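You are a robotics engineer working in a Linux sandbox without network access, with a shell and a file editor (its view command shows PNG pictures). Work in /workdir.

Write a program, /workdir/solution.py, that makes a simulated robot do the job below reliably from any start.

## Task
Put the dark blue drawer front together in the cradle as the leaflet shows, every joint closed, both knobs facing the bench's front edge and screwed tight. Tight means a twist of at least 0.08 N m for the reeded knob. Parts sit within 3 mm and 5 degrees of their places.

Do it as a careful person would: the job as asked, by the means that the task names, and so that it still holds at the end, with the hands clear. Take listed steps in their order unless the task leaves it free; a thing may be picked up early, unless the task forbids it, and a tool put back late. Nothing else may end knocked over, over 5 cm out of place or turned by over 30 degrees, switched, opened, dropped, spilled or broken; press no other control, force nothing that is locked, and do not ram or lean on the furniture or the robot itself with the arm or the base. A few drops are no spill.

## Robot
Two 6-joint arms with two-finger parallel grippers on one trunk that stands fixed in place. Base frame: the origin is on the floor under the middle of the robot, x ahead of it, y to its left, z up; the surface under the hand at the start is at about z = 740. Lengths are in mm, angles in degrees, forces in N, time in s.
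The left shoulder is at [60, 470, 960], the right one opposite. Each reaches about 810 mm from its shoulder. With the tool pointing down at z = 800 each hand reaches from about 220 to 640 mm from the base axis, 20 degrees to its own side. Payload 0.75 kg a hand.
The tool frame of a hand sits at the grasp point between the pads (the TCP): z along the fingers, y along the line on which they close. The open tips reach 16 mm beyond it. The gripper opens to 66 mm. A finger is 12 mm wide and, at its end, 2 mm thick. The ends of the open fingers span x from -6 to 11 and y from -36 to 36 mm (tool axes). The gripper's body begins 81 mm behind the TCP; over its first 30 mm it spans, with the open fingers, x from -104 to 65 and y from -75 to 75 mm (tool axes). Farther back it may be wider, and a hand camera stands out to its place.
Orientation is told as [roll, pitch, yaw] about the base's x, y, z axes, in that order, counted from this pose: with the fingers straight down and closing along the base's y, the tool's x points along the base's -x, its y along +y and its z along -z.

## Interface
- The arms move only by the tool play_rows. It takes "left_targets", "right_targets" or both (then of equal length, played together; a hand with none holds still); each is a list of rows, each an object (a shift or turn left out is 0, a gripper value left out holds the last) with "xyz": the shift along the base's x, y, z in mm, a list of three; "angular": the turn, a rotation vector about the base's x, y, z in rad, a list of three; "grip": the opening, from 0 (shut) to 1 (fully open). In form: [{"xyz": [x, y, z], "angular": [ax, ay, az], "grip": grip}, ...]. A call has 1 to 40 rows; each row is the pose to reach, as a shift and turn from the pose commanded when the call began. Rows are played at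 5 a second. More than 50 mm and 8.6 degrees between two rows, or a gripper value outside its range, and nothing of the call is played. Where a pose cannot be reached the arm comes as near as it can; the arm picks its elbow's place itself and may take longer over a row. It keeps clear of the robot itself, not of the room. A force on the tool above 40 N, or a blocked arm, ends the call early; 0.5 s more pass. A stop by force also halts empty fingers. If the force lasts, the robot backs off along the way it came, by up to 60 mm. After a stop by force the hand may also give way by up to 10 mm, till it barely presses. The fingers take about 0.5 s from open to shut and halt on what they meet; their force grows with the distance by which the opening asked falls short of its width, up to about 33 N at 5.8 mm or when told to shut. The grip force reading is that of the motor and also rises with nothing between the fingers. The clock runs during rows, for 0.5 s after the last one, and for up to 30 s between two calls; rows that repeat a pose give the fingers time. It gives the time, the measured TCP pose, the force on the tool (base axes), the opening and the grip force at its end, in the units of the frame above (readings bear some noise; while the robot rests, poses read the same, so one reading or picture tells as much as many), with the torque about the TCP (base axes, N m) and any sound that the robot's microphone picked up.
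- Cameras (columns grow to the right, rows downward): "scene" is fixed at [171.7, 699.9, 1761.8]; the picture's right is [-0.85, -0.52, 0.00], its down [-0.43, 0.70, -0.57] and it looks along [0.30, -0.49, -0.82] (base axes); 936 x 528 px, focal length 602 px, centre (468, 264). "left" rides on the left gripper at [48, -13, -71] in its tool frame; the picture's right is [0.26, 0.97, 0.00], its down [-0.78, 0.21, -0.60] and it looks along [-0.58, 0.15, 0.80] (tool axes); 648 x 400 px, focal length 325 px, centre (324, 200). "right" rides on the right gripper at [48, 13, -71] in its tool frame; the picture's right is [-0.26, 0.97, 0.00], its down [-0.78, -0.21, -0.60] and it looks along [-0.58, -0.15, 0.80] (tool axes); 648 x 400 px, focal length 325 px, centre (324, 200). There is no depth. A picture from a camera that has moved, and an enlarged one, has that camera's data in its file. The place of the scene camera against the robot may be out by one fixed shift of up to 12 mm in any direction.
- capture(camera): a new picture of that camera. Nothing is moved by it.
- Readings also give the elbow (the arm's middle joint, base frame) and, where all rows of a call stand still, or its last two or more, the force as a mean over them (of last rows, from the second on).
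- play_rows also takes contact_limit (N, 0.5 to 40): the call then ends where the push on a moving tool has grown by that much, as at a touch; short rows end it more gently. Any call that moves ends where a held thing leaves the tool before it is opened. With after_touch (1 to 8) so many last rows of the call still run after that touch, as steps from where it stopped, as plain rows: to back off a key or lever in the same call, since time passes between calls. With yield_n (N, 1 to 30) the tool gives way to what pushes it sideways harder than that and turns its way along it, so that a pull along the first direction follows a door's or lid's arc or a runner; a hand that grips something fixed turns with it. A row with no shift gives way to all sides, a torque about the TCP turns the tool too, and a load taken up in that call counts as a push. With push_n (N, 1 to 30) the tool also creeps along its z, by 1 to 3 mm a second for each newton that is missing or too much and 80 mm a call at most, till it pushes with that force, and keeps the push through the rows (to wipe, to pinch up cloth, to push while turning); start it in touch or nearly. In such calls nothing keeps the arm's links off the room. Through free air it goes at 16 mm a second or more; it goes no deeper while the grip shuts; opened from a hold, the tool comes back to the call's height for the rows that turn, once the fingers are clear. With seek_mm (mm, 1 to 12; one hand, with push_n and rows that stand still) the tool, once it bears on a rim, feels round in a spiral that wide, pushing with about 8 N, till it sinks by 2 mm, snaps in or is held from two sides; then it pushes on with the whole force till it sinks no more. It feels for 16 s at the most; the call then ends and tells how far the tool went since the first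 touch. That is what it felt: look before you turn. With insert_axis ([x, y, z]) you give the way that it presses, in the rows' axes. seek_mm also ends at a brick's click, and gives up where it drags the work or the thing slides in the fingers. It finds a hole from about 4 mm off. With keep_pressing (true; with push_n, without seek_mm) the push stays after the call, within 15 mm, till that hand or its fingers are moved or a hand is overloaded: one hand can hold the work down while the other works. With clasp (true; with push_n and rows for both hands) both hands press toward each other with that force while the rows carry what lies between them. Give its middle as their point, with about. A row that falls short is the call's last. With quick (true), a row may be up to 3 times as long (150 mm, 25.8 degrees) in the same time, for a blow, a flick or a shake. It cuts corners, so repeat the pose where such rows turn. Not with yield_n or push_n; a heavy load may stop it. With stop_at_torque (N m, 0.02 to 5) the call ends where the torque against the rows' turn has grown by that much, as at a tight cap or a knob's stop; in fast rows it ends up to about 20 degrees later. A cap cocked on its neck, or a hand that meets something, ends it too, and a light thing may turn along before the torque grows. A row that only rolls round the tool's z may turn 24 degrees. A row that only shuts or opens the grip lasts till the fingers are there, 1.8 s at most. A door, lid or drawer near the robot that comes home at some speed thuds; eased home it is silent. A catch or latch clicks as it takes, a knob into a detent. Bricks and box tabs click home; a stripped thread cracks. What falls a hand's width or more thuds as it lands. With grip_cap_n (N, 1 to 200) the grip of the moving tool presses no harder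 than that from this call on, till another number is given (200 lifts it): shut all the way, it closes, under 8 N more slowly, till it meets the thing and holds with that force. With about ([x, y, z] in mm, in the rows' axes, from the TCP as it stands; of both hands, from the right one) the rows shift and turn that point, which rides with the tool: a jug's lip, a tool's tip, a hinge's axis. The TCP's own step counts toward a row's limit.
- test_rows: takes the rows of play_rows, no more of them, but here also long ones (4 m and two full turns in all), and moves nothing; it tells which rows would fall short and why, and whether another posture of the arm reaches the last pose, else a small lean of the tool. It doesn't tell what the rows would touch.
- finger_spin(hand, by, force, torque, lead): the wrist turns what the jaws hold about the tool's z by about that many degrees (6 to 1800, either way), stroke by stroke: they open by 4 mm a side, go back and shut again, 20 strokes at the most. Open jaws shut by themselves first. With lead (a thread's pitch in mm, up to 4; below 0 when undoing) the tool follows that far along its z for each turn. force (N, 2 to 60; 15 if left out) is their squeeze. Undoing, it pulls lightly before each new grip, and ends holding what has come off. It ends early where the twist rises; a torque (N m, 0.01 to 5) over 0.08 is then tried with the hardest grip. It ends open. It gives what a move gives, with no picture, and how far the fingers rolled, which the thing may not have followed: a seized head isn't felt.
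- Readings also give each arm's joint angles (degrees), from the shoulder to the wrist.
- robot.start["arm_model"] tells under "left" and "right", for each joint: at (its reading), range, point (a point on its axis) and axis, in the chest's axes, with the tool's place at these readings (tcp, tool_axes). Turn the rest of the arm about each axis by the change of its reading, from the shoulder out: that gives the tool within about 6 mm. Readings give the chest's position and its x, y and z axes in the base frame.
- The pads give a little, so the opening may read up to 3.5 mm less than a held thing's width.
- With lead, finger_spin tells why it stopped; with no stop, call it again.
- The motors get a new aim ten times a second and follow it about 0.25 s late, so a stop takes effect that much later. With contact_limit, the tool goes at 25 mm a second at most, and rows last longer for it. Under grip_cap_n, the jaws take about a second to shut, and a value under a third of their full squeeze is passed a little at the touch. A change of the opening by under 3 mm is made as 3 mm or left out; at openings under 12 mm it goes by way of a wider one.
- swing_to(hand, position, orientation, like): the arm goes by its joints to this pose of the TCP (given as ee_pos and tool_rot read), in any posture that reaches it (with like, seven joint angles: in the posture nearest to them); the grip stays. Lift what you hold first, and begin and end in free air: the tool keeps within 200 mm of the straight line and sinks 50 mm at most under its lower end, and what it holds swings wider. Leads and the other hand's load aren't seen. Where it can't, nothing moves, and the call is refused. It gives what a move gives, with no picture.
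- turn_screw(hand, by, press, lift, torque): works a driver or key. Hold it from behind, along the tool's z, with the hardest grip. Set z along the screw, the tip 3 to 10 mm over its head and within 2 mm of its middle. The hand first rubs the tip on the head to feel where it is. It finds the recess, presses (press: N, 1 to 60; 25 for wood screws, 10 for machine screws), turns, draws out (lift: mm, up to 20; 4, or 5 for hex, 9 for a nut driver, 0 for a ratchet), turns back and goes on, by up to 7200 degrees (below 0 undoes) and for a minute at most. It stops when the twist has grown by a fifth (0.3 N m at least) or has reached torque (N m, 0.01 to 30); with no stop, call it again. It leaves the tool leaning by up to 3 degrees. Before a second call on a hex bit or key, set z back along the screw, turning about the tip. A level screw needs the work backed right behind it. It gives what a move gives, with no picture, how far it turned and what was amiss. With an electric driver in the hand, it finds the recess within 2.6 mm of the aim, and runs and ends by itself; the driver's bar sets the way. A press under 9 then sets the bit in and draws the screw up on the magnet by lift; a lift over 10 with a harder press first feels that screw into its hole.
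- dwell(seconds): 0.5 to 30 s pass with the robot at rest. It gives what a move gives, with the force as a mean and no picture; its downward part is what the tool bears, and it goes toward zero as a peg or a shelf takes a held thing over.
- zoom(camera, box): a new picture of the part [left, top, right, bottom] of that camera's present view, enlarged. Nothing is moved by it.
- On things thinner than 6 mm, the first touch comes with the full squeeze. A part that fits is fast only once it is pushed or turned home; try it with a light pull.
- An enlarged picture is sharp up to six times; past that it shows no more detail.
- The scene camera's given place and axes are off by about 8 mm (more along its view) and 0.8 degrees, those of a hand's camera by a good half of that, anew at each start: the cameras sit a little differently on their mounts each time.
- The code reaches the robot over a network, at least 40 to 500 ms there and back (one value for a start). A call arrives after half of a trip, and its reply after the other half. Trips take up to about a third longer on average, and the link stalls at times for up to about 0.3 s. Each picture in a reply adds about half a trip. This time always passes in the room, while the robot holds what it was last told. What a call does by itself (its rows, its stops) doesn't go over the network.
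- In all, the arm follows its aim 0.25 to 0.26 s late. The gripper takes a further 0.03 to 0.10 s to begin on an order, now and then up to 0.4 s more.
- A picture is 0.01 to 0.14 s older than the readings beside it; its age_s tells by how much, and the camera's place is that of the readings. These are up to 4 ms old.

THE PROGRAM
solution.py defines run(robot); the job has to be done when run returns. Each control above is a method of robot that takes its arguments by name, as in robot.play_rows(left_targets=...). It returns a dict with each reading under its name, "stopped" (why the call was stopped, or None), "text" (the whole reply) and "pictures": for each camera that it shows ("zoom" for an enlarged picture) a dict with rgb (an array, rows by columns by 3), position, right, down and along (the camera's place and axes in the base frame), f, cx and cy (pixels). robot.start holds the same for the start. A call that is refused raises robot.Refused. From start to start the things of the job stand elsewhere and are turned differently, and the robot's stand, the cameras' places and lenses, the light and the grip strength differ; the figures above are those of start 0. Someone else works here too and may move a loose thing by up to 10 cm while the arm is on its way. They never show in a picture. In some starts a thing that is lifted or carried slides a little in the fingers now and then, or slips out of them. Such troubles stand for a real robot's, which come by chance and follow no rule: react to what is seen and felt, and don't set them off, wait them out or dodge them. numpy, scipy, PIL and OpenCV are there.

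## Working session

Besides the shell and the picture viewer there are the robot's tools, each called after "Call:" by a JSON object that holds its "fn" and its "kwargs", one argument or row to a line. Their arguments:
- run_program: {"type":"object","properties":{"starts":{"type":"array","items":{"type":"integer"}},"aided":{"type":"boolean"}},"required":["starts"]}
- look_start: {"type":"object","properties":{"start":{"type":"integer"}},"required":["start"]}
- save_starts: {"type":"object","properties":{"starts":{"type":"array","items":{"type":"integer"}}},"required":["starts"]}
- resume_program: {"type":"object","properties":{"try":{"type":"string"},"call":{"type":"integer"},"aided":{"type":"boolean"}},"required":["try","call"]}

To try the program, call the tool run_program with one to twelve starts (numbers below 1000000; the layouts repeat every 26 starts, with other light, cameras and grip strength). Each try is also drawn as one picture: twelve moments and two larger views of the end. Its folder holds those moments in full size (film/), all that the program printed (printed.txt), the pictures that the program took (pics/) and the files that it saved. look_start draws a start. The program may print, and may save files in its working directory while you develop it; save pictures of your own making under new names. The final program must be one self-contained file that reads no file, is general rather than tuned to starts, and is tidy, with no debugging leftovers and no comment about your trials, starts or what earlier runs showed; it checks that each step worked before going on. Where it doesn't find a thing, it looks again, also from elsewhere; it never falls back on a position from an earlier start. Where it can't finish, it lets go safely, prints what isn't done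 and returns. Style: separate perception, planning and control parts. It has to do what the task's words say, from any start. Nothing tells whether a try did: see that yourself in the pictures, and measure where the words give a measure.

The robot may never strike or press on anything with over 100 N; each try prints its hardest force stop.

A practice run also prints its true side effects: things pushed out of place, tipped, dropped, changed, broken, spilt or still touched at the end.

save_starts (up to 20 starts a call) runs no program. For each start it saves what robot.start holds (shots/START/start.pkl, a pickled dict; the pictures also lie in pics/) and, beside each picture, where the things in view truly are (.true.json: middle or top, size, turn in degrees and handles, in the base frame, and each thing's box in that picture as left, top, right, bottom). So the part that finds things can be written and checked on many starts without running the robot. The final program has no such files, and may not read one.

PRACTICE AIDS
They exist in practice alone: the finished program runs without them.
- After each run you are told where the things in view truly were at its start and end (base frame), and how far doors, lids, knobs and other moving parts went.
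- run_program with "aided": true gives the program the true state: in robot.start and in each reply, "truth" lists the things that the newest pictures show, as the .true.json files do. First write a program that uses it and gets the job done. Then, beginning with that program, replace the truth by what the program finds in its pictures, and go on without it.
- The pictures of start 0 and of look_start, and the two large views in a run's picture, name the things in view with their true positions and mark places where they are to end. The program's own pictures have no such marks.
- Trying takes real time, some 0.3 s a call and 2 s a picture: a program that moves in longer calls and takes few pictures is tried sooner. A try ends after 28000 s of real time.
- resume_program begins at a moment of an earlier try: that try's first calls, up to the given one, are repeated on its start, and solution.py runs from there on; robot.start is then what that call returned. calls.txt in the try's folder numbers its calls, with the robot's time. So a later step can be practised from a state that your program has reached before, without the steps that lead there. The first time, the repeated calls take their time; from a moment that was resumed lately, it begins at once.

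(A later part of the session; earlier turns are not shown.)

```bash
cd /workdir && for d in runs/030_*; do echo "== $d"; grep -E "SETBACK|INSPECT|TIGHT |  !|CRASH|END" $d/log.txt | cut -c1-230; done
```

```text
== runs/030_start104
[27 62]   ! play_rows stopped in row 7 (right hand): the held thing left the tool; the commanded pose is now the measured one | stopped in row 7 (right hand): the held thing left the tool; the commanded pose is now the measured on
[27 62] SETBACK Lost("the panel isn't where it should be") ['fill', 'clear_away', 'move_aside', 'lay_down', 'travel', 'follow']
[324 491] SETBACK Setback('there is no way for the left arm') ['fill', 'deliver', 'pass_on', 'travel']
[327 496] SETBACK Setback('there is no way for the left arm') ['deliver', 'pass_on', 'travel']
[415 625] SETBACK Setback('there is no way for the left arm') ['fill', 'deliver', 'pass_on', 'travel']
[615 959] TIGHT True
[627 985] INSPECT [] [] 0.1 [-0.2 -0.6 -0.4] [ 1.1 -1.   1.4] [-0.5 -2.  -1.2] [-0.1 -0.6  0.3] [ 0.4 -1.8 -0.1] [-0.3 -1.8 -1.2] [-0.1 -1.7  0.4] [-0.5 -2.4 -1. ]
[640 1010]   ! play_rows stopped in row 1 (right hand): the held thing left the tool; the commanded pose is now the measured one | stopped in row 1 (right hand): the held thing left the tool; the commanded pose is now the measured
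[640 1010] SETBACK Lost("the knob isn't where it should be") ['fill', 'deliver', 'insert', 'travel', 'follow']
[793 1296] TIGHT False
[810 1319] TIGHT False
[825 1338] TIGHT True
[837 1365] INSPECT [] [] 0.4 [-0.1  0.3 -1.4] [ 0.1  0.1 -0.4] [-0.1  0.6 -0.7] [-0.2 -0.2 -0.7] [-0.2 -0.6 -1.3] [-0.6 -0.7 -0.7] [-0.4  0.9  0.6] [ 0.3 -1.5 -1.7] [-0.7 -0.2 -0.6]
[840 1377] END The drawer front is done.
== runs/030_start106
[580 738] TIGHT False
[596 756] TIGHT False
[612 773] TIGHT False
[620 781] TIGHT True
[633 806] INSPECT [] [] 1.1 [-0.2  0.3  0.3] [-0.3  0.7  0.3] [-0.   0.8  1. ] [-0.4  0.2  0.6] [ 0.2  1.  -0.3] [-0.2 -0.9  0.1] [ 1.1  0.5 -0.1] [-1.4 -0.6 -0.5]
[750 991] TIGHT False
[758 1000] TIGHT True
[771 1027] INSPECT [] [] 0.6 [-0.6 -0.8  0.1] [-0.9 -1.3  0.8] [-0.3 -1.3  0.7] [-0.4 -1.3  1.1] [-0.7 -0.9 -0.1] [-0.5 -2.4 -0.6] [-0.6 -1.1  0.2] [-1.1 -0.3 -1.1] [-0.6 -2.2 -1.6]
[774 1039] END The drawer front is done.
== runs/030_start109
[136 254] SETBACK Setback('there is no way for the right arm') ['fill', 'deliver', 'pass_on', 'travel']
[565 1011] TIGHT False
[584 1038] TIGHT False
[601 1064] TIGHT False
[618 1089] TIGHT True
[630 1114] INSPECT [] [] 0.7 [-0.5 -0.9 -0.6] [-0.5 -1.  -0.2] [-0.3 -1.2 -1.3] [-0.4 -1.1 -0.6] [-0.7 -0.4 -1.7] [-0.5 -1.8 -1.3] [-0.7 -1.4  0.1] [-0.6 -1.7 -1.4]
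[806 1415] TIGHT False
[826 1446] TIGHT False
[836 1461] TIGHT True
[848 1489] INSPECT [] ['top rail'] 2.6 [-0.5 -0.1  0.6] [-0.4  0.1 -0.7] [-0.9 -0.3  0.7] [-2.6 -1.6  1.1] [-1.   1.2 -1.2] [-1.1 -1.2  0.1] [-2.6  0.   1.4] [-0.9  0.4 -0.9] [-1.1 -0.8 -0.9]
[872 1534] INSPECT [] [] 0.6 [-1.1  0.4  0.6] [-0.7  0.5 -1.3] [-0.9  0.2  1.1] [-0.9  0.1  1.2] [-1.1  2.3 -1.2] [-1.2 -0.5  0.3] [-0.6  0.5 -0.3] [-1.5  1.9 -0.7] [-1.2 -0.2 -0.8]
[875 1547] END The drawer front is done.
== runs/030_start110
[514 772] TIGHT False
[528 788] TIGHT True
[540 813] INSPECT [] [] 0.4 [-0.2 -0.4 -1.1] [ 0.8 -1.  -0.2] [-0.3 -1.2 -0.5] [-0.3 -1.  -0.5] [ 0.1  0.2 -1.3] [-0.5 -1.1 -1.5] [-0.4 -1.6  0.2] [-1.  -1.5 -1.1]
[666 1041] TIGHT True
[679 1069] INSPECT [] [] 0.8 [-0.1 -0.5 -1.3] [ 0.4 -1.2  0.2] [-0.2 -1.1  0.2] [-0.2 -1.4 -0.6] [ 0.1  0.4 -1.5] [-0.6 -1.1 -0.9] [-0.8 -1.7  0.6] [-0.5 -1.  -1.1] [-0.7 -1.6 -0.9]
[682 1080] END The drawer front is done.
== runs/030_start112
[590 739] TIGHT False
[598 748] TIGHT True
[611 774] INSPECT [] [] 1.2 [ 0.2  0.1 -0.3] [-0.1  1.  -0.4] [1.4 0.2 0.3] [0.2 1.1 0.4] [ 0.2 -0.1 -1.6] [ 0.6 -0.5 -0.6] [ 1.2  0.2 -0. ] [-0.8  1.8 -0.7]
[733 978] TIGHT False
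[748 995] TIGHT False
[768 1018] TIGHT False
[780 1031] TIGHT False
[790 1041] TIGHT True
[791 1042]   ! play_rows None | right hand out of reach, approached as far as the arm can: row 1 (row 1: the arm can't take that pose from this posture; short by 0.0 mm and 3.0 degrees)
[803 1067] INSPECT [] [] 0.4 [ 0.1  0.2 -0. ] [0.4 0.3 0. ] [0.4 0.7 0.5] [-1.   0.6  0.2] [ 0.2  0.9 -0.2] [ 0.3 -0.6 -0.5] [0.4 0.7 0.3] [-0.   0.8 -0.7] [-0.2  2.  -1.2]
[806 1078] END The drawer front is done.
== runs/030_start114
[412 524] SETBACK Setback("the top rail isn't home") ['fill', 'deliver', 'insert', 'fit', 'check_home']
[568 755] TIGHT False
[584 771] TIGHT True
[597 796] INSPECT [] [] 0.8 [-0.3  0.4 -0.1] [0.1 0.5 0.2] [0.2 0.6 0.4] [-0.3 -0.2  0.5] [ 0.1 -1.3 -1. ] [ 0.2 -1.9  0.1] [0.8 0.1 0. ] [-0.4  0.6 -0.7]
[733 997] TIGHT True
[745 1023] INSPECT [] [] 1.1 [-0.4 -0.4 -0.1] [ 0.  -1.1  0.5] [-0.3 -0.2  0.9] [-0.3 -0.7  1.2] [-0.  -1.4 -0.3] [-0.5 -2.9  0.2] [-1.1 -1.8  1. ] [-0.2 -2.  -1.3] [-0.8 -0.6 -0.6]
[748 1035] END The drawer front is done.
== runs/030_start119
[368 517] SETBACK Lost("the knob isn't where it should be") ['fill', 'pick', 'close_on', 'find', 'expect']
[479 711] TIGHT True
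[491 731] INSPECT [] [] 0.1 [-0.4 -0.3 -0.1] [ 1.8 -0.4  0.7] [ 0.3 -1.2 -0.2] [-0.2 -0.4  0.3] [ 0.7 -1.2  0. ] [ 0.1 -1.7 -1.3] [ 0.1 -0.8  0.3] [-0.6 -2.  -0.6]
[614 921] TIGHT False
[632 942] TIGHT False
[650 962] TIGHT True
[663 988] INSPECT [] [] 1.3 [-0.2  0.8 -0.1] [-0.1  1.   0.7] [0.6 1.2 0.9] [0.  0.7 0.6] [ 0.2  1.1 -0.2] [ 0.1 -0.4  0.1] [1.3 1.6 0. ] [-0.3  1.1 -0.8] [-1.   1.8 -0.4]
[667 1000] END The drawer front is done.
== runs/030_start121
[517 839] TIGHT True
[529 865] INSPECT [] [] 1.6 [-0.2 -0.4 -0.8] [-1.2 -1.3  0.3] [-0.4 -1.2 -1.2] [-0.8 -1.4 -0.1] [-0.7 -0.5 -0.4] [-0.8 -0.8 -0.9] [-1.6 -1.4  0.4] [-0.7 -1.2 -1.1]
[652 1082] TIGHT False
[673 1107] TIGHT True
[685 1128] INSPECT [] [] 0.9 [-0.6  0.5 -0.9] [-0.7  0.3 -1.5] [-0.6  0.6 -0.2] [-1.   0.5  0.1] [-1.1  1.6 -0.4] [-1.2  1.2 -0.7] [-0.9  0.8 -0. ] [-1.3  1.3 -0.6] [-0.8  1.7 -1. ]
[688 1141] END The drawer front is done.
== runs/030_start123
[390 582] SETBACK Lost("the knob isn't where it should be") ['fill', 'pick', 'close_on', 'find', 'expect']
[508 802] TIGHT True
[520 829] INSPECT [] [] 0.5 [-0.1 -1.   0.6] [ 1.1 -1.1  1. ] [ 0.4 -1.   1. ] [-0.8 -0.4  0.9] [ 0.8 -0.4  0.3] [0.2 0.1 0.2] [ 0.5 -1.8  0.8] [-0.5 -0.7 -0.5]
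[632 1016] TIGHT False
[648 1036] TIGHT False
[664 1056] TIGHT False
[682 1078] TIGHT False
[702 1102] TIGHT True
[714 1124] INSPECT [] [] 0.0 [-0.2  0.2  0.2] [-0.5  0.7  0.1] [0.5 0.6 1.8] [-0.5  0.6 -0.2] [-0.   1.8  0.2] [-0.1  0.2 -0. ] [ 0.   1.6 -0.1] [-0.7  2.  -0.3] [-0.5  1.9 -0.8]
[717 1137] END The drawer front is done.
== runs/030_start124
[179 288] SETBACK Setback('there is no way for the right arm') ['fill', 'deliver', 'pass_on', 'travel']
[249 377] SETBACK Setback("the right stile isn't home") ['deliver', 'insert', 'fit', 'check_home']
[285 439] SETBACK Setback("the right stile isn't home") ['reseat', 'fit', 'check_home']
[376 582] SETBACK Setback("the muntin isn't home") ['fill', 'deliver', 'insert', 'fit', 'check_home']
[762 1236] TIGHT True
[775 1265] INSPECT [] [] 1.0 [-0.6 -0.1  0.6] [-1.6 -0.3  1.1] [-0.3 -0.3  0.4] [-0.2  0.8  1.1] [-0.9  0.1 -0.6] [-0.1  1.3 -0.2] [-1.  -0.4  0.2] [-1.4  0.4 -1.2]
[893 1501] TIGHT False
[902 1514] TIGHT True
[914 1543] INSPECT [] [] 0.3 [-0.5 -0.6  0.7] [-1.1 -1.3  0.6] [ 0.  -0.4  1.3] [-1.9  0.8  1.2] [-1.   1.5 -1.8] [-0.3  1.3  0.3] [-0.3 -1.5 -0. ] [-0.8 -1.  -1.3] [-0.5  0.5 -0.7]
[917 1557] END The drawer front is done.
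== runs/030_start125
[186 192] SETBACK Setback("the left stile won't go in") ['fill', 'deliver', 'insert', 'fit', 'enter']
[650 850] TIGHT True
[662 876] INSPECT [] [] 0.2 [-0.3 -1.  -0.9] [ 0.2 -1.2 -0.3] [-0.3 -0.8 -0.3] [-0.1 -0.6  0.7] [ 0.1 -0.3 -1.3] [-0.4 -0.7 -1.6] [ 0.2 -1.3  0.1] [-0.1 -1.7 -1.2]
[780 1057] TIGHT False
[799 1078] TIGHT False
[816 1098] TIGHT False
[835 1120] TIGHT False
[850 1138] TIGHT True
[862 1162] INSPECT [] [] 0.3 [-0.2 -0.2 -0.9] [-0.2  0.1 -0.4] [-0.4  0.1  0.5] [-0.3  0.   0.5] [-0.4  2.  -1.5] [-0.6  0.1 -0.2] [ 0.3  0.2 -0.5] [-0.9  1.7 -0.9] [-0.7 -0.4 -0.9]
[865 1175] END The drawer front is done.
== runs/030_start129
[101 135]   ! play_rows stopped in row 5 (left hand): the held thing left the tool; the commanded pose is now the measured one | stopped in row 5 (left hand): the held thing left the tool; the commanded pose is now the measured on
[101 135] SETBACK Lost("the upright isn't where it should be") ['fill', 'pick', 'glide', 'follow']
[130 205] SETBACK Setback('there is no way for the right arm') ['fill', 'deliver', 'pass_on', 'travel']
[514 748] TIGHT False
[530 768] TIGHT False
[547 787] TIGHT False
[561 803] TIGHT True
[573 826] INSPECT [] [] 0.2 [-0.3 -0.4  0. ] [-0.2 -0.7  0.2] [-0.5 -1.2 -0.4] [-0.1 -0.  -0. ] [-0.4  0.3 -0.7] [-0.5 -0.6 -1.3] [-0.2 -0.4  0.1] [-0.4 -1.8 -1.3]
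[711 1027] TIGHT False
[729 1047] TIGHT False
[741 1060] TIGHT True
[754 1086] INSPECT [] [] 1.1 [-0.5  0.9  0.7] [-0.   1.4 -0.1] [0.2 1.3 1.1] [0.2 1.6 0.4] [ 0.4  2.7 -0.9] [ 0.   0.1 -0.9] [ 1.1  1.5 -0.1] [ 0.2  1.3 -1.5] [-0.4  3.  -0.8]
[758 1099] END The drawer front is done.
```

View /workdir/runs/030_start124/film.png

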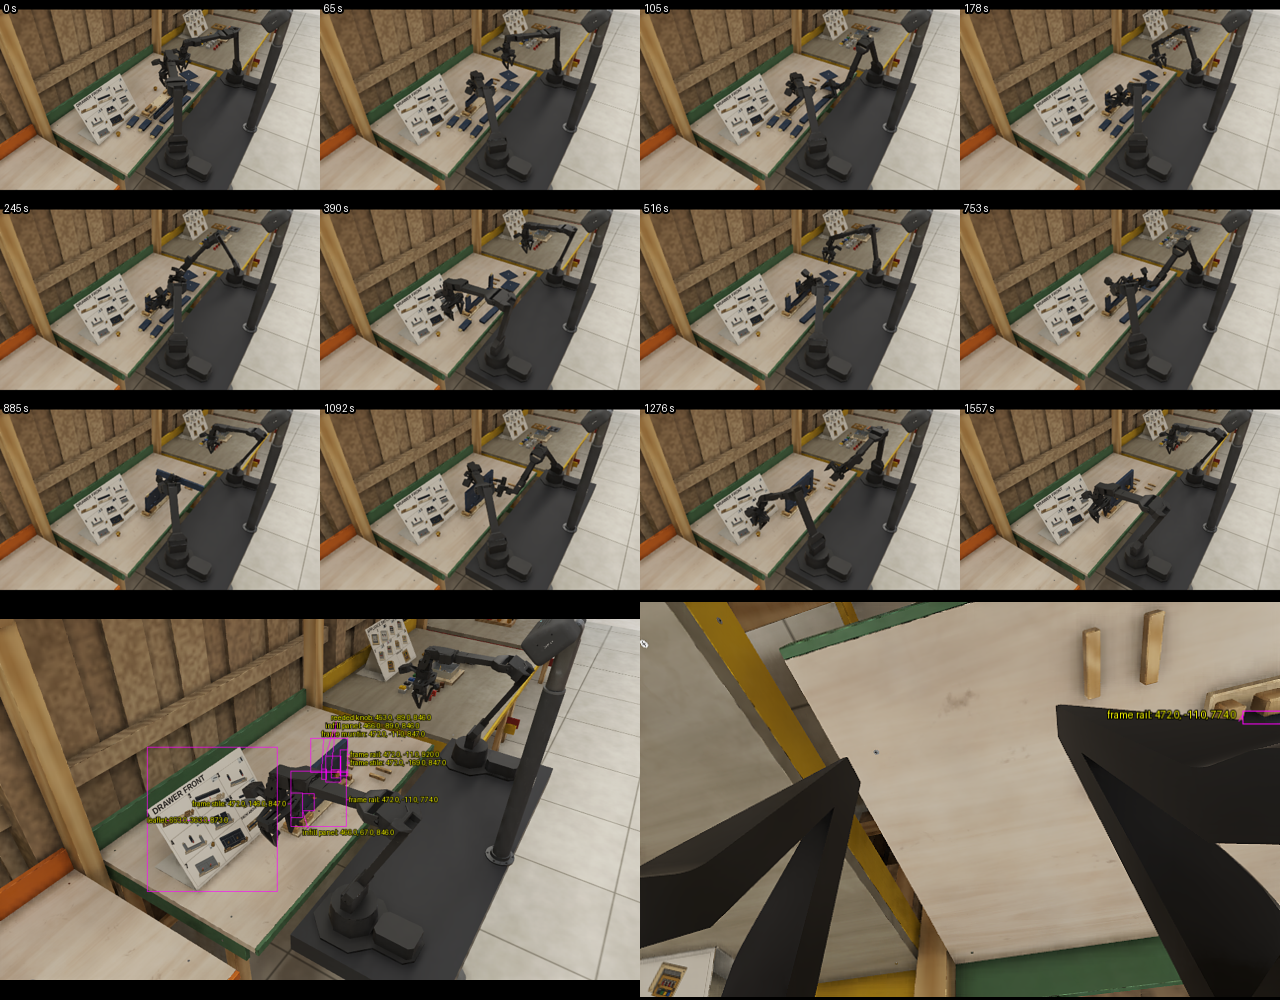

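```bash
cd /workdir && cat dev/h_drive.py dev/i_hands.py
```

```text
# ======================================================================================
# Control: driving the soft arms
# ======================================================================================


class Drive:
    """Turns wanted joint readings into commands. It learns the arm's sag and friction as it goes.

    Rows count from a commanded pose that the robot doesn't tell, so that is estimated too.
    """

    STIFFNESS = np.array([43, 265, 227, 10.4, 37, 10.4])
    SMALLEST_MOVE = np.array([0.03, 0.03, 0.04, 0.1, 0.08, 0.12]) * DEG

    def __init__(self, hand, q):
        self.hand, self.q, self.load = hand, q, (0.0, np.zeros(3))
        self.sag = np.array([0.23, 0.07, 0.75, 0.4]) * DEG
        self.friction = np.array([0.19, 1.0, 0.45, 0.18, 0.27, 0.21]) * DEG
        self.cov = np.diag(np.r_[np.zeros(6), np.array([0.05, 0.04, 0.4, 0.4]) * DEG, 0.15 * self.friction] ** 2)
        self.forget_aim(q)

    def forget_aim(self, q):
        """Takes the command to be the one that would leave the arm at q."""
        self.q, self.way = q, np.zeros(6)
        self.aim = self.command(q, self.way)
        self.cov[:6, :] = self.cov[:, :6] = 0
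        self.cov[:6, :6] = np.diag(np.r_[np.full(3, 2 * DEG), np.full(3, 12)] ** 2)
        self.learn(q)

    def droop(self, q):
        posture = Posture(self.hand, q)
        own = posture.weight_torques()
        return np.r_[0, self.sag, 0] * own + (posture.weight_torques(*self.load) - own) / self.STIFFNESS

    def command(self, q, way):
        return Posture(self.hand, q - self.droop(q) + self.friction * way).tool

    def commands(self, path):
        """The poses to command for a path of joint readings, pushing each joint the way it has to go."""
        poses, rest, way = [], self.q, np.zeros(6)
        for q in path:
            moves = np.abs(q - rest) > self.SMALLEST_MOVE
            way, rest = np.where(moves, np.sign(q - rest), way), np.where(moves, q, rest)
            poses.append(self.command(q, way))
        self.way = way
        return poses

    def lead(self, q, force, point):
        """How far beyond q the joints must be sent to press with a force (N) at a point."""
        return Posture(self.hand, q).twists().T @ np.r_[cross(point, force), force] / 1000 / self.STIFFNESS

    def learn(self, q):
        """Takes in where the joints came to rest in free air."""
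        aimed = joint_angles(self.hand, self.aim)
        travel, self.q = np.abs(q - self.q).max(), q
        if aimed is None:
            return
        self.cov[:6, :6] += np.diag(np.r_[np.full(3, 0.1 * DEG), np.full(3, 0.3)] ** 2) * (1 + 6 * min(travel, 0.5))
        posture = Posture(self.hand, aimed)
        errors = twists(posture.tool)
        errors[3:, 3:] = np.eye(3)
        rates = np.c_[np.linalg.lstsq(posture.twists(), errors, rcond=1e-6)[0],
                      np.diag(posture.weight_torques())[:, 1:5], -np.diag(self.way)]
        noise = np.where(self.way != 0, 0.06 * DEG, 0.7 * self.friction)
        gain = self.cov @ rates.T @ np.linalg.inv(rates @ self.cov @ rates.T + np.diag(noise ** 2))
        step = gain @ (q - aimed - self.droop(q) + self.friction * self.way)
        self.cov = self.cov - gain @ rates @ self.cov
        self.aim = pose(self.aim[:3, :3] @ rotation(step[:3]), self.aim[:3, 3] + step[3:6])
        self.sag, self.friction = self.sag + step[6:10], np.maximum(self.friction + step[10:], 0.05 * DEG)


class Arms:
    """The robot's two arms: plays paths of joint readings and keeps the latest readings."""

    ROW_SHIFT, ROW_TURN, ROW_ROLL, ROWS, CALL_TURN = 49.0, 8.4 * DEG, 23 * DEG, 40, 140 * DEG
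    SHORT = "out of reach"

    def __init__(self, robot):
        self.robot = robot
        self.take(robot.start)
        self.drives = {hand: Drive(hand, self.q[hand]) for hand in SIDE}

    def take(self, reply):
        self.reply = reply
        self.q = {hand: joint_angles(hand, tool_reading(reply, hand)) for hand in SIDE}
        for hand, q in self.q.items():
            if q is None:
                self.q[hand] = np.delete(reply[hand + "_joint angles"], 2) * DEG
        self.opening = {hand: reply[hand + "_grip_width"] for hand in SIDE}
        return reply

    def follow(self, paths, openings=None, free=True, **options):
        """Plays a path for each hand named; returns why it was stopped, or None."""
        stopped = self.play({hand: self.drives[hand].commands(path) for hand, path in paths.items()},
                            openings, **options)
        if free and not stopped:
            for hand in paths:
                self.drives[hand].learn(self.q[hand])
        return stopped

    def play(self, commands, openings=None, **options):
        """Commands a list of poses for each hand named, in rows that are short enough."""
        count = max(map(len, commands.values()))
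        steps = [{hand: self.drives[hand].aim for hand in commands}]
        for k in range(count):
            last, step = steps[-1], {hand: poses[min(k, len(poses) - 1)] for hand, poses in commands.items()}
            size = max(np.max(np.divide(gap(last[hand], step[hand]), (self.ROW_SHIFT, self.ROW_TURN)))
                       for hand in step)
            pieces = int(size) + 1
            steps += [{hand: blend(last[hand], step[hand], n / pieces) for hand in step}
                      for n in range(1, pieces + 1)]
        del steps[0]
        while steps:
            chunk = list(itertools.takewhile(
                lambda step: all(gap(self.drives[hand].aim, step[hand])[1] < self.CALL_TURN for hand in step),
                steps[:self.ROWS]))
            del steps[:len(chunk)]
            rows = {hand + "_targets": [self._row(hand, step[hand], (openings or {}).get(hand)) for step in chunk]
                    for hand in commands}
            stopped = self._call(chunk[-1], **rows, **options)
            if stopped:
                return stopped
        return None

    def twist(self, hand, moves, squeeze):
        """Makes some moves, each an opening and then an angle of the last joint; returns why it was stopped, or None."""
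        drive, rows, rolled = self.drives[hand], [], 0.0
        start = joint_angles(hand, drive.aim)[5]
        for opening, angle in moves:
            goal = SIDE[hand] * (angle - start)
            rows += [{"angular": (roll * drive.aim[:3, 2]).tolist(), "grip": opening / FULL_OPENING}
                     for roll in np.linspace(rolled, goal, int(abs(goal - rolled) / self.ROW_ROLL) + 2)]
            rolled = goal
        stopped = self._call({hand: drive.aim @ pose(rot_z(rolled))}, **{hand + "_targets": rows}, grip_cap_n=squeeze)
        drive.q = self.q[hand]
        return stopped

    def torque(self, hand):
        """The twist that a hand bears about its tool's z, clockwise, in N m."""
        return -np.dot(self.reply[hand + "_wrist_torque"], tool_reading(self.reply, hand)[:3, 2])

    def _call(self, aims, **arguments):
        """Plays rows that end at the aims. A stop leaves both arms commanded to stay where they are."""
        reply = self.take(self.robot.play_rows(**arguments))
        stopped = reply["stopped"] or (self.SHORT if self.SHORT in reply["text"] else None)
        for hand, drive in self.drives.items():
            drive.aim = aims.get(hand, drive.aim)
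            if reply["stopped"] or stopped and hand in aims:
                drive.forget_aim(self.q[hand])
        return stopped

    def _row(self, hand, target, opening):
        aim = self.drives[hand].aim
        row = {"xyz": (target[:3, 3] - aim[:3, 3]).tolist(),
               "angular": rotation_vector(target[:3, :3] @ aim[:3, :3].T).tolist()}
        if opening is not None:
            row["grip"] = float(np.clip(opening / FULL_OPENING, 0, 1))
        return row


# ======================================================================================
# Control: moving and looking
# ======================================================================================


class Setback(Exception):
    """Something didn't go as planned."""


class Lost(Setback):
    """A part isn't where it was taken to be."""

    def __init__(self, thing):
        super().__init__(f"the {thing.family} isn't where it should be")
        self.thing = thing


class Hands:
    """Moves the arms through the scene and keeps the scene up to date."""

    def __init__(self, robot):
        self.robot, self.arms, self.scene = robot, Arms(robot), Scene(robot.start)
        self.lenses = {camera: Picture(raw) for camera, raw in robot.start["pictures"].items()}
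        self.leaflet = self.bare = self.steadying = None
        self.room = Room(np.mean([tool_reading(robot.start, hand)[1, 3] for hand in SIDE]))
        self.sync()

    def sync(self):
        self.scene.read(self.arms.q, self.arms.opening)
        for hand, drive in self.arms.drives.items():
            drive.load = self.scene.load(hand)

    def arm(self, hand):
        """The arm as it truly stands."""
        scene, thing = self.scene, self.scene.held(hand)
        tool, values = scene.tools[hand], scene.belief.values
        cargo = (thing.kind, values[thing.name]) if thing else ()
        return Arm(hand, tool.q + tool.slack(values, tool.torques), values[hand][10:], scene.opening[hand], *cargo)

    def space(self):
        things = {thing: self.scene.pose(thing) for thing in self.scene.things if not thing.holder}
        for thing in self.scene.loose():
            sunk = BENCH_Z - apply(things[thing], thing.kind.shape.points)[:, 2].min()
            things[thing] = shifted(things[thing], max(sunk, 0) * EZ)
        return Workspace(things, [self.arm(hand) for hand in SIDE], self.room)

    def grips(self, hand):
        """Whether the fingers' opening bears out that the hand holds something."""
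        thing = self.scene.held(hand)
        return bool(thing) and self.scene.opening[hand] > max(thing.grasp.width - 5, 1.2)

    # Moves

    def follow(self, paths, opening=None, **options):
        """Plays paths of joint readings. A stop is a setback, unless the arm only falls a little short of the end."""
        stopped = self.arms.follow(paths, dict.fromkeys(paths, opening), **options)
        self.sync()
        for hand in paths:
            if self.scene.held(hand) and not self.grips(hand):
                raise Lost(self.scene.held(hand))
        left = max(np.abs(path[-1] - self.arms.q[hand]).max() for hand, path in paths.items())
        if stopped and not (stopped == Arms.SHORT and left < 5 * DEG):
            raise Setback(f"the arm was stopped: {stopped}")

    def travel(self, goal, opening=None):
        """Takes an arm through free air to a posture, with the other one out of its way."""
        if not goal:
            raise Setback("a pose is out of reach")
        hand = goal.hand
        busy = self.scene.held(other(hand)) or self.steadying == other(hand)
        for margin in [AT_WORK + 3] if busy else [IN_TRANSIT, AT_WORK]:
            arm, space = self.arm(hand), self.space()
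            arm = arm.holding(max(arm.opening, opening or 0), arm.kind, arm.hold)
            spare = np.minimum(space.with_arms().clearance(arm.at(goal.q)), margin)
            route = (space.clearance(arm.at(goal.q)) >= spare).all() and space.route(arm, goal.q)
            if route:
                slack = arm.q - self.arms.q[hand]
                return self.follow({hand: [q - slack for q in joint_path(arm.q, route, 38 if arm.kind else 50)]}, opening)
            if margin is IN_TRANSIT:
                self.park(other(hand))
        raise Setback(f"there is no way for the {hand} arm")

    def park(self, hand):
        arm = self.arm(hand)
        goal = arm.reaching(pose(TOOL_DOWN, (300, shoulder(hand)[1], 1030)))
        if np.abs(goal.q - arm.q).max() < 3 * DEG:
            return
        route = self.space().route(arm, goal.q)
        if not route:
            raise Setback(f"the {hand} arm can't get clear")
        self.follow({hand: [q - arm.q + self.arms.q[hand] for q in joint_path(arm.q, route, 50)]})

    def line(self, hand, tools, stride):
        """Joint readings along straight lines through some tool poses."""
        path, start = [], self.scene.tool(hand)
        for end in tools:
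            distance, angle = gap(start, end)
            count = int(max(distance, 200 * angle) / stride) + 1
            path += [self.scene.readings_for(hand, blend(start, end, k / count)) for k in range(1, count + 1)]
            start = end
        if any(q is None for q in path) or np.abs(np.diff([self.arms.q[hand]] + path, axis=0)).max() > 30 * DEG:
            raise Setback(f"the {hand} arm can't reach")
        return path

    def glide(self, hand, *tools, stride=12, **options):
        self.follow({hand: self.line(hand, tools, stride)}, **options)

    def settle(self, hand, tool, points, tolerance, ways=(), tries=5):
        """Brings the tool to a pose, till some points (in tool axes) are within the tolerance; along `ways`, thrice that."""
        weights = np.eye(3) - sum(np.outer(way, way) for way in ways) * 2 / 3
        for attempt in range(tries):
            miss = np.linalg.norm((apply(self.scene.tool(hand), points) - apply(tool, points)) @ weights, axis=1).max()
            if miss < tolerance * (1 + 0.2 * attempt):
                return
            self.glide(hand, tool)

    def press(self, hand, tool, force, stride=6):
        """Goes toward a pose in touch with something, and presses there with a force."""
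        path = self.line(hand, [tool], stride)
        lead = self.arms.drives[hand].lead(path[-1], force, tool[:3, 3])
        self.follow({hand: path + [path[-1] + lead]}, free=False)

    def ease(self, hand):
        """Takes the push off the arm where it stands."""
        self.arms.drives[hand].q = self.arms.q[hand]
        self.follow({hand: [self.arms.q[hand]]}, free=False)

    def grip(self, hand, opening):
        """Opens or shuts the fingers. A stop by force halts them, so they are then told once more."""
        for _ in range(2):
            if not self.arms.play({hand: [self.arms.drives[hand].aim] * 2}, {hand: opening}, grip_cap_n=HARDEST_GRIP):
                break
        self.sync()

    # Looks

    def view(self, camera, focus=None, lasting=False):
        """A new view; it is enlarged to the points in focus if they are small in it."""
        if focus is not None:
            lens = self.lenses[camera]
            pixels, depth = lens.pixels(self.scene.belief.pose(self.scene.camera(camera)), focus)
            size = lens.size * max((np.ptp(pixels, axis=0) + 90 * lens.f / abs(depth.mean())) / lens.size).clip(0.2, 1)
            corner = np.clip((pixels.min(0) + pixels.max(0) - size) / 2, 0, lens.size - size)
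            if size[0] < 0.75 * lens.size[0]:
                raw = self.robot.zoom(camera=camera, box=np.r_[corner, corner + size].astype(int).tolist())
                return self.scene.view(camera, raw["pictures"]["zoom"], True, lasting)
        return self.scene.view(camera, self.robot.capture(camera=camera)["pictures"][camera], False, lasting)

    def expect(self, views, thing):
        """Takes in some views, which must show a thing about where it is taken to be."""
        before = self.scene.pose(thing)
        if self.scene.track(views, [thing]):
            raise Lost(thing)
        if gap(before, self.scene.pose(thing))[1] > (65 if thing.holder or thing.placed else 25) * DEG:
            raise Setback(f"the {thing.family} is turned otherwise than it seemed to be")

    def hidden_share(self, arm, eye, points):
        """The share of some points that a camera on this arm, in another posture, wouldn't see."""
        scene = self.scene
        tools = {**scene.tools, arm.hand: ToolFrame(arm.hand, arm.hand + " play",
                                                    arm.q - self.arm(arm.hand).q + self.arms.q[arm.hand], 0)}
        placed = [(scene.belief.pose(frame), shape) for frame, shape in scene.bodies() + scene.robot_bodies(tools)]
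        depth = first_hits(eye, points - eye, placed)[0]
        camera = arm.tool @ scene.belief.values[arm.hand + " camera"]
        lens = self.lenses[arm.hand]
        pixels, ahead = lens.pixels(camera, points)
        return np.mean((depth < 1 - 6 / np.linalg.norm(points - eye, axis=1)) | ~lens.shows(pixels, 10) | (ahead < 0))

    def viewpoint(self, hand, points, avoid=(), **wishes):
        space = self.space()
        return viewpoint(space.with_arms(*space.arms, *avoid), self.arm(hand), self.scene.belief.values[hand + " camera"],
                         points, lambda arm, eye: self.hidden_share(arm, eye, points), **wishes)

    def lookout(self, hand, x, y, turn):
        """The arm over a spot of its half of the bench, or as near to that as it comes from its own side."""
        axes = rot_z(turn * SIDE[hand]) @ rot_y(12 * DEG) @ TOOL_DOWN
        tools = (pose(axes, (x, self.room.middle - SIDE[hand] * (y + more), 1030)) for more in range(0, 150, 25))
        return next(filter(None, map(self.arm(hand).reaching, tools)), None)

    def survey(self):
        """Looks over the whole bench with all three cameras, till everything is found."""
        scene, views = self.scene, []
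        for attempt, stops in enumerate((((330, 470), (330, 300), (330, 150)), ((280, 220), (400, 400)),
                                         ((420, 170), (280, 520)))):
            for x, y in stops:
                goals = {hand: goal for hand in SIDE if (goal := self.lookout(hand, x, y, 0.3 * attempt))}
                if scene.things:
                    for goal in goals.values():
                        self.travel(goal, None if scene.held(goal.hand) else FULL_OPENING)
                else:
                    self.follow({hand: joint_path(self.arms.q[hand], [goal.q], 50) for hand, goal in goals.items()})
                views += [self.view(camera, lasting=True) for camera in ["scene"] * (y != 300) + list(SIDE)]
            tied = scene.survey(views)
            if not scene.missing():
                break
            if len(tied) < len(views) / 2:
                scene.start_over()
        for view, thing in itertools.product(tied, scene.loose("rail") + scene.loose("upright")):
            if not thing.identified:
                scene.read_grooves(view, thing)
        bench = scene.bench_map(tied)
        self.bare = bench.bare(apply(scene.pose(t), t.kind.probes) for t in scene.loose() if t.kind is not PANEL)
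        scene.forget_views()
        if scene.missing():
            raise Setback("not found: " + ", ".join(scene.missing()))
        if self.leaflet is None:
            self.leaflet = bench.leaflet()
            used = np.vstack([apply(scene.pose(thing), thing.kind.probes) for thing in scene.things])
            self.room = Room(scene.pose(scene.cradle)[1, 3], self.leaflet, used)

    def is_bare(self, points):
        """Whether the bench under some points was seen to be empty."""
        cells = BenchMap.cells(points)
        return bool((cells >= 0).all() and (cells < self.bare.shape).all() and self.bare[cells[:, 0], cells[:, 1]].all()
                    and points[:, 0].min() > BENCH_FRONT + 5)

    def identify(self):
        """Looks at the narrow faces of rails and uprights till it is known which is which and where the grooves are."""
        scene, tried = self.scene, []
        while unseen := scene.identify():
            def order(face):
                return tried.count(face), (scene.pose(face[0])[:3, :3] @ scene.narrow_face(*face)[0]) @ (1, 0, -2)

            thing, side = face = min(unseen, key=order)
            if tried.count(face) > 1:
                raise Setback(f"the groove of the {thing.family} can't be made out")
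            tried.append(face)
            T, (normal, points) = scene.pose(thing), scene.narrow_face(thing, side)
            normal, points = T[:3, :3] @ normal, apply(T, points[::16, 3:12:2].reshape(-1, 3))
            hands = sorted((hand for hand in SIDE if not scene.held(hand)), key=lambda hand: SIDE[hand] * T[1, 3])
            goals = (self.viewpoint(hand, points, facing=unit(normal + 0.5 * EZ),
                                    suits=lambda way: abs(way @ T[:3, 0]) < 1.45 * way @ normal) for hand in hands)
            goal = next(filter(None, goals), None)
            if goal:
                self.travel(goal, FULL_OPENING)
                view = self.view(goal.hand)
                self.expect([view], thing)
                for part in scene.loose("rail") + scene.loose("upright"):
                    if not part.identified:
                        scene.read_grooves(view, part)
```

```bash
cd /workdir && cat dev/a_geom.py dev/b_parts.py
```

```text
"""Puts a frame-and-panel drawer front together in its cradle and screws both knobs on.

The file has five parts: geometry, the models of things and robot, perception, planning and
control. Lengths are in mm and angles in radians; a pose is a 4 x 4 matrix.
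"""
import os

os.environ.setdefault("OPENBLAS_NUM_THREADS", "1")

import contextlib
import functools
import itertools

import cv2
import numpy as np
from scipy.spatial import ConvexHull
from scipy.spatial.distance import cdist

cv2.setNumThreads(1)

# ======================================================================================
# Geometry
# ======================================================================================

DEG = np.pi / 180
EX, EY, EZ = np.eye(3)


def unit(v):
    v = np.asarray(v, float)
    return v / np.linalg.norm(v, axis=-1, keepdims=True)


def cross(a, b):
    a, b = np.asarray(a), np.asarray(b)
    i, j = [1, 2, 0], [2, 0, 1]
    return a[..., i] * b[..., j] - a[..., j] * b[..., i]


def rot_x(a):
    c, s = np.cos(a), np.sin(a)
    return np.array([[1, 0, 0], [0, c, -s], [0, s, c]])


def rot_y(a):
    c, s = np.cos(a), np.sin(a)
    return np.array([[c, 0, s], [0, 1, 0], [-s, 0, c]])


def rot_z(a):
    c, s = np.cos(a), np.sin(a)
    return np.array([[c, -s, 0], [s, c, 0], [0, 0, 1]])


def rotation(vector):
    return cv2.Rodrigues(np.array(vector, float))[0]


def rotation_vector(R):
    if np.trace(R) < -0.9:
        return cv2.Rodrigues(np.array(R))[0].ravel()
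    v = np.array([R[2, 1] - R[1, 2], R[0, 2] - R[2, 0], R[1, 0] - R[0, 1]]) / 2
    sine = np.linalg.norm(v)
    return v if sine < 1e-9 else v * np.arctan2(sine, (np.trace(R) - 1) / 2) / sine


def pose(R=None, p=(0, 0, 0)):
    T = np.eye(4)
    if R is not None:
        T[:3, :3] = R
    T[:3, 3] = p
    return T


def inverse(T):
    return pose(T[:3, :3].T, -T[:3, :3].T @ T[:3, 3])


def apply(T, points):
    return np.asarray(points) @ T[:3, :3].T + T[:3, 3]


def shifted(T, by):
    """The pose T, shifted along the axes that it is given in."""
    return pose(T[:3, :3], T[:3, 3] + by)


def axes_from(z, y):
    """The rotation with this z axis whose y axis is nearest to y."""
    z = unit(z)
    x = unit(cross(y, z))
    return np.array([x, cross(z, x), z]).T


def gap(A, B):
    """The distance and the angle between two poses."""
    cosine = (np.trace(A[:3, :3].T @ B[:3, :3]) - 1) / 2
    return np.linalg.norm(A[:3, 3] - B[:3, 3]), np.arccos(np.clip(cosine, -1, 1))


def blend(A, B, t):
    turn = rotation(t * rotation_vector(B[:3, :3] @ A[:3, :3].T))
    return pose(turn @ A[:3, :3], A[:3, 3] + t * (B[:3, 3] - A[:3, 3]))


def best_fit(points, targets, weights):
    """The rigid move that brings some points nearest to their targets."""
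    a, b = (np.average(p, 0, weights) for p in (points, targets))
    U, _, V = np.linalg.svd(((targets - b).T * weights) @ (points - a))
    R = U @ np.diag([1, 1, np.linalg.det(U @ V)]) @ V
    return pose(R, b - R @ a)


def twists(T):
    """Columns: the twists (turn, shift of the origin) of turning about and shifting along T's axes."""
    R, p = T[:3, :3], T[:3, 3]
    J = np.zeros((6, 6))
    J[:3, :3] = J[3:, 3:] = R
    J[3:, :3] = cross(p, R.T).T
    return J


class Solid:
    """A convex body: the hull of some points, with the material that it shows."""

    def __init__(self, points, material, creases=()):
        self.points, self.material = np.asarray(points, float), material
        hull = ConvexHull(self.points)
        _, first, face = np.unique(np.round(hull.equations, 5) + 0.0, axis=0, return_index=True,
                                   return_inverse=True)
        face = face.ravel()
        self.planes = hull.equations[first]
        self.edges = np.array([(*np.delete(corners, k), face[t], face[other])
                               for t, corners in enumerate(hull.simplices)
                               for k, other in enumerate(hull.neighbors[t]) if face[t] < face[other]])
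        self.creases = creases
        self.centre = (self.points.min(0) + self.points.max(0)) / 2
        self.radius = np.linalg.norm(self.points - self.centre, axis=1).max()


def box(size, centre=(0, 0, 0), material=None, bevel=0.0):
    """A box with bevelled edges; its creases run along the middles of the bevels."""
    half, centre = np.array(size) / 2, np.array(centre, float)
    signs = np.array(list(itertools.product((-1, 1), repeat=3)))
    if not bevel:
        return Solid(signs * half + centre, material)
    points = np.vstack([signs * (half - bevel * (1 - axis)) for axis in np.eye(3)]) + centre
    creases = []
    for (a, b, c), s, t in itertools.product(((EX, EY, EZ), (EY, EZ, EX), (EZ, EX, EY)), (-1, 1), (-1, 1)):
        middle = centre + (s * b + t * c) * (half - bevel / 2)
        reach = a * (half - bevel)
        creases.append((middle - reach, middle + reach, s * b, t * c))
    return Solid(points, material, creases)


def turned(profile, material, sides=24, rims=()):
    """A body of revolution from (radius, height) pairs, with its top toward -x; the pairs numbered in rims are creases."""
    def ring(radius, height, phase):
        a = (np.arange(sides) + phase) * 2 * np.pi / sides
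        return np.c_[np.full(sides, -height), radius * np.cos(a), radius * np.sin(a)]

    slopes = unit(np.diff([*profile, (0, profile[-1][1])], axis=0))
    creases = [crease for k in rims for crease in zip(ring(*profile[k], 0), ring(*profile[k], 1),
                                                      *(ring(up, -out, 0.5) for out, up in slopes[k - 1:k + 1]))]
    return Solid(np.vstack([ring(*pair, 0) for pair in profile]), material, creases)


class Shape:
    """Solids that move together. The first `sharp` of them are exact enough to be measured by."""

    def __init__(self, solids, sharp=None):
        self.solids = solids
        self.points = np.vstack([s.points for s in solids])
        rows = []
        for k, s in enumerate(solids[:sharp]):
            for i, j, a, b in s.edges:
                rows.append(np.r_[s.points[i], s.points[j], s.planes[a, :3], s.planes[b, :3], k, 0])
            rows += [np.r_[np.concatenate(crease), k, 1] for crease in s.creases]
        rows = np.array(rows).reshape(-1, 14)
        self.starts, self.ends, self.normal_a, self.normal_b = np.split(rows[:, :12], 4, axis=1)
        self.owner, self.is_crease = rows[:, 12].astype(int), rows[:, 13] > 0
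        self.glossy = solids[0].material == PAINT


# ======================================================================================
# Models: the robot
# ======================================================================================

SIDE = {"left": -1, "right": 1}
UPPER_ARM, ELBOW_OFFSET, FOREARM, HAND_LENGTH = 305.85, 11.23 * DEG, 300.0, 199.7
TOOL_DOWN = np.diag([-1.0, 1.0, -1.0])
FULL_OPENING, HARDEST_GRIP = 66.0, 200


def other(hand):
    return "left" if hand == "right" else "right"


def shoulder(hand):
    return np.array([60.0, -470.0 * SIDE[hand], 960.0])


class Posture:
    """An arm at the joint angles q: its elbow, wrist, tool pose and joint axes."""

    def __init__(self, hand, q):
        s = SIDE[hand]
        heading = rot_z(s * q[0])
        upper = heading @ rot_y(q[1] + ELBOW_OFFSET)
        fore = heading @ rot_y(q[1] + q[2])
        rolled = fore @ rot_z(s * q[3])
        tool = rolled @ rot_y(q[4]) @ rot_z(s * q[5])
        self.hand, self.q, self.shoulder = hand, q, shoulder(hand)
        self.elbow = self.shoulder + UPPER_ARM * upper[:, 2]
        self.wrist = self.elbow + FOREARM * fore[:, 2]
        self.tool = pose(tool, self.wrist + HAND_LENGTH * tool[:, 2])
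        self.upper_frame, self.fore_frame = pose(upper, self.shoulder), pose(rolled, self.elbow)
        self.axes = np.array([s * EZ, heading[:, 1], heading[:, 1], s * fore[:, 2], rolled[:, 1], s * tool[:, 2]])
        self.pivots = np.array([self.shoulder, self.shoulder, self.elbow, self.wrist, self.wrist, self.wrist])

    def twists(self):
        return np.hstack([self.axes, cross(self.pivots, self.axes)]).T

    def weight_torques(self, load=0.0, load_at=(0, 0, 0)):
        """What the arm's weight and a load (kg, at a point in tool axes) ask of each joint, in N m."""
        masses = ((0.8, (self.shoulder + self.elbow) / 2, 2),
                  (0.75, 0.45 * self.elbow + 0.55 * self.wrist, 3),
                  (0.75, apply(self.tool, (-8, 0, -120)), 6),
                  (load, apply(self.tool, load_at), 6))
        torques = np.zeros(6)
        for mass, centre, joints in masses:
            torques[:joints] -= 9.81e-3 * mass * cross(self.axes, centre - self.pivots)[:joints, 2]
        return torques


def joint_angles(hand, tool):
    """The joint angles for a tool pose, elbow up and wrist unflipped; None if it is too far."""
    s = SIDE[hand]
    w = tool[:3, 3] - HAND_LENGTH * tool[:3, 2] - shoulder(hand)
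    d = np.sqrt(w @ w)
    if not 60 < d < UPPER_ARM + FOREARM - 0.01:
        return None
    heading = np.arctan2(w[1], w[0])
    lift = (np.arctan2(np.hypot(w[0], w[1]), w[2]) - ELBOW_OFFSET
            - np.arccos((UPPER_ARM ** 2 + d * d - FOREARM ** 2) / (2 * UPPER_ARM * d)))
    bend = np.arccos((d * d - UPPER_ARM ** 2 - FOREARM ** 2) / (2 * UPPER_ARM * FOREARM)) + ELBOW_OFFSET
    M = (rot_z(heading) @ rot_y(lift + bend)).T @ tool[:3, :3]
    return np.array([s * heading, lift, bend, s * np.arctan2(M[1, 2], M[0, 2]),
                     np.arccos(min(1.0, max(-1.0, M[2, 2]))), s * np.arctan2(M[2, 1], -M[2, 0])])


def tool_reading(reply, hand):
    roll, pitch, yaw = np.array(reply[hand + "_tool_rot"]) * DEG
    return pose(rot_z(yaw) @ rot_y(pitch) @ rot_x(roll) @ TOOL_DOWN, reply[hand + "_ee_pos"])


def camera_reading(picture):
    return pose(axes_from(picture["along"], picture["down"]), picture["position"])


def nominal_mount(hand):
    """Where the hand's camera should sit in tool axes."""
    s = SIDE[hand]
    return pose(axes_from((-0.5761, -0.1529 * s, 0.803), (-0.7761, -0.206 * s, -0.596)), (47.8, 13.0 * s, -71.0))


# ======================================================================================
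# Models: what things look like
# ======================================================================================

PAINT, WOOD, PLY, BENCH, BRASS, STEEL, ROBOT, GREEN, UNKNOWN = range(9)


def contrast_table():
    """Weights of the relative change in brightness, warmth and green on passing from one material to another."""
    table = np.zeros((9, 9, 3))
    pairs = {(PAINT, BENCH): (0.37, 0.58, 0.1), (PAINT, PLY): (0.38, 0.71, 0.14), (PAINT, WOOD): (0.2, 1.0, 0.22),
             (PAINT, BRASS): (0.06, 0.72, 0.64), (PAINT, STEEL): (0.36, 1.23, 0.35), (PAINT, GREEN): (0.33, 0.46, 0.81),
             (PAINT, ROBOT): (0.16, 2.07, 0.37), (PAINT, UNKNOWN): (0.27, 0.84, 0.42),
             (WOOD, BENCH): (-0.08, -1.82, -1.1), (WOOD, PLY): (0.13, -2.09, 0.36), (PLY, BENCH): (-0.67, -3.47, -2.05),
             (BRASS, BENCH): (-0.04, -0.97, 0), (BRASS, PLY): (0, -1.0, 0), (STEEL, PLY): (0.4, 1.0, 0),
             (ROBOT, BENCH): (0.5, 0, 0), (ROBOT, PLY): (0.5, 0.1, 0), (ROBOT, WOOD): (0.41, 1.23, 0.27),
             (ROBOT, BRASS): (-0.04, 1.59, -1.22), (ROBOT, UNKNOWN): (0.5, 0, 0)}
    for (a, b), weights in pairs.items():
        table[a, b], table[b, a] = weights, -np.array(weights)
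    return table


CONTRAST = contrast_table()


# ======================================================================================
# Models: the parts. Their axes are those of the finished front: x to its back, y to the left, z up.
# ======================================================================================

BENCH_Z, BENCH_FRONT = 740.0, 270.0
PLATE, RAIL_HEIGHT, UPRIGHT_HEIGHT, TENON, GROOVE = 12.0, 45.0, 100.0, 20.0, 10.0
STILE_Y, PANEL_Y, STUD, THREAD, PITCH, KNOB_WIDTH = 157.5, 78.75, 12.0, 5.0, 0.8, 30.0
HALF_TURN_X, HALF_TURN_Y, HALF_TURN_Z = (pose(np.diag(2 * axis - 1)) for axis in np.eye(3))
FACE_UP, FACE_DOWN, TOPPLED = rot_y(np.pi / 2), rot_y(-np.pi / 2), rot_y(13 * DEG)


class Kind:
    """A kind of thing: its shape, its mass in kg, the turns that leave it the same and the attitudes it can rest in."""

    def __init__(self, name, solids, mass=0.0, symmetries=(), rests=(FACE_UP,)):
        self.name, self.shape, self.mass, self.rests = name, Shape(solids), mass, rests
        self.symmetries = [np.eye(4), *symmetries]
        self.blocks = [(s.centre, np.ptp(s.points, axis=0) / 2) for s in solids]
        self.probes = np.vstack([surface_points(*block) for block in self.blocks])


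def surface_points(centre, half, spacing=24):
    """Points all over a box."""
    ticks = [np.linspace(-h, h, int(2 * h / spacing) + 2) for h in half]
    grid = np.array(list(itertools.product(*ticks)))
    return centre + grid[(np.abs(grid) >= half - 1e-9).any(1)]


def upright(name, low, high, symmetries):
    """A stile or muntin whose tenons reach from y = low to high. A stile's groove is on its +y side."""
    tenons = [box((7.8, high - low, TENON + 4), (0, (low + high) / 2, s * 58), WOOD, 1.2) for s in (-1, 1)]
    body = box((20, 45, UPRIGHT_HEIGHT), material=PAINT, bevel=1.2)
    return Kind(name, [body] + tenons, 0.055, symmetries, (FACE_UP, FACE_DOWN))


def cradle_solids():
    solids = [box((80, 410, PLATE), (0, 0, PLATE / 2), PLY, 1.8)]
    for s in (-1, 1):
        solids.append(box((60.5, 19.6, 26), (0, s * 190.4, 21), WOOD, 1.8))
        solids += [box((20, 70, 26), (t * 20.5, s * 125, 21), WOOD, 1.8) for t in (-1, 1)]
    return solids


RAIL = Kind("rail", [box((20, 360, RAIL_HEIGHT), material=PAINT, bevel=1.2)], 0.17, [HALF_TURN_Z],
            (FACE_UP, FACE_DOWN, np.eye(3), rot_x(np.pi)))
STILE = upright("stile", -15.5, 12.5, [HALF_TURN_Y])
MUNTIN = upright("muntin", -12.5, 12.5, [HALF_TURN_X, HALF_TURN_Y, HALF_TURN_Z])
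PANEL = Kind("panel", [box((8, 130, 118), material=PAINT, bevel=1.1), turned([(2.5, 4), (2.5, 4 + STUD)], STEEL, 12)],
             0.075, [HALF_TURN_X])
KNOB = Kind("knob", [turned([(6.5, 14.5), (13.5, 16), (15.3, 19), (15.3, 24.8), (12.2, 28.9)], BRASS, rims=(3, 4)),
                     turned([(11, 0), (11, 3), (6.5, 5)], BRASS), turned([(6.5, 5), (6.5, 14.5)], BRASS)],
            0.04, [pose(rot_x(turn * DEG)) for turn in range(30, 360, 30)], (FACE_UP, FACE_UP, TOPPLED, FACE_DOWN))
CRADLE = Kind("cradle", cradle_solids())
SHEET, SHEET_LEAN = np.array([420.0, 297.0]), rot_y(28 * DEG)
LEAFLET = Kind("leaflet", [box((190, *(SHEET + (30, 30))), (79, 0, SHEET[1] / 2))])
BENCH_TOP = Shape([box((700, 1900, 30), (BENCH_FRONT + 365, 0, BENCH_Z - 15), BENCH),
                   box((15, 1900, 30), (BENCH_FRONT + 7.5, 0, BENCH_Z - 15), GREEN)], 0)


# ======================================================================================
# Models: the robot's body
# ======================================================================================


def finger_shape(side):
    """A finger in tool axes, shut. Only its blade is exact."""
    def section(back, thickness):
        return [(x, side * y, 16 - back) for x in (-1.5 - 0.35 * back, 8.5 + 0.211 * back)
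                for y in (0.095 * back, thickness)]

    blade = section(0, 1.26) + section(44.1, 19.43) + section(64, 25.36)
    bulge = [(16.8 + 10.65 * np.cos(a), side * y, -50.1 + 10.65 * np.sin(a))
             for a in np.arange(-90, 60, 20) * DEG for y in (6.3 - np.sin(a), 25.1)]
    bulge += [(x, side * y, -35.7) for x in (0, 19) for y in (4.9, 22.1)] + [(0, side * 25.1, -60.8)]
    return Shape([Solid(blade, ROBOT), Solid(bulge, ROBOT), box((40, 35, 28), (0, side * 24.5, -67), ROBOT)], 1)


def finger_probes(side):
    """Points on the outline of a finger."""
    return np.array([(x, side * y, 16 - back) for back in (0, 8, 18, 30, 44, 58, 70)
                     for x in (-1.5 - 0.37 * back, 3.5, 8.5 + (0.22 if back < 50 else 0.3) * back)
                     for y in (0.095 * back, min(2 + 0.41 * back, 30))])


def hand_spheres(hand):
    """Rows of centre (tool axes) and radius that cover a hand behind its fingers."""
    y = 13 * SIDE[hand]
    return np.array([(0, k * 27, -88, 24) for k in range(-2, 3)]
                    + [(0, 0, z, 42) for z in (-125, -155, -185)]
                    + [(-84, 0, -110, 29), (-52, 0, -120, 24), (54, y, -79, 15), (34, y, -88, 11)], float)


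FINGERS = {side: finger_shape(side) for side in (-1, 1)}
FINGER_PROBES = {side: finger_probes(side) for side in (-1, 1)}
HAND_SPHERES = {hand: hand_spheres(hand) for hand in SIDE}
HAND_BODY = Shape([box((46, 156, 30), (0, 0, -93), ROBOT), box((76, 96, 140), (0, 0, -165), ROBOT),
                   box((84, 52, 62), (-72, 0, -113), ROBOT), box((46, 50, 18), (44, 0, -89), ROBOT)], 0)
FOREARM_BODY = Shape([box((90, 104, 400), (0, 0, 130), ROBOT)], 0)
UPPER_ARM_BODY = Shape([box((110, 100, 400), (-30, 0, 140), ROBOT)], 0)
PLATFORM = (np.array([-80, 0, 415.0]), np.array([255, 700, 415.0]))
ROBOT_BASE = Shape([box(2 * PLATFORM[1], PLATFORM[0], ROBOT)]
                   + [box((170, 170, 180), shoulder(hand) - 50 * EZ, ROBOT) for hand in SIDE], 0)
```

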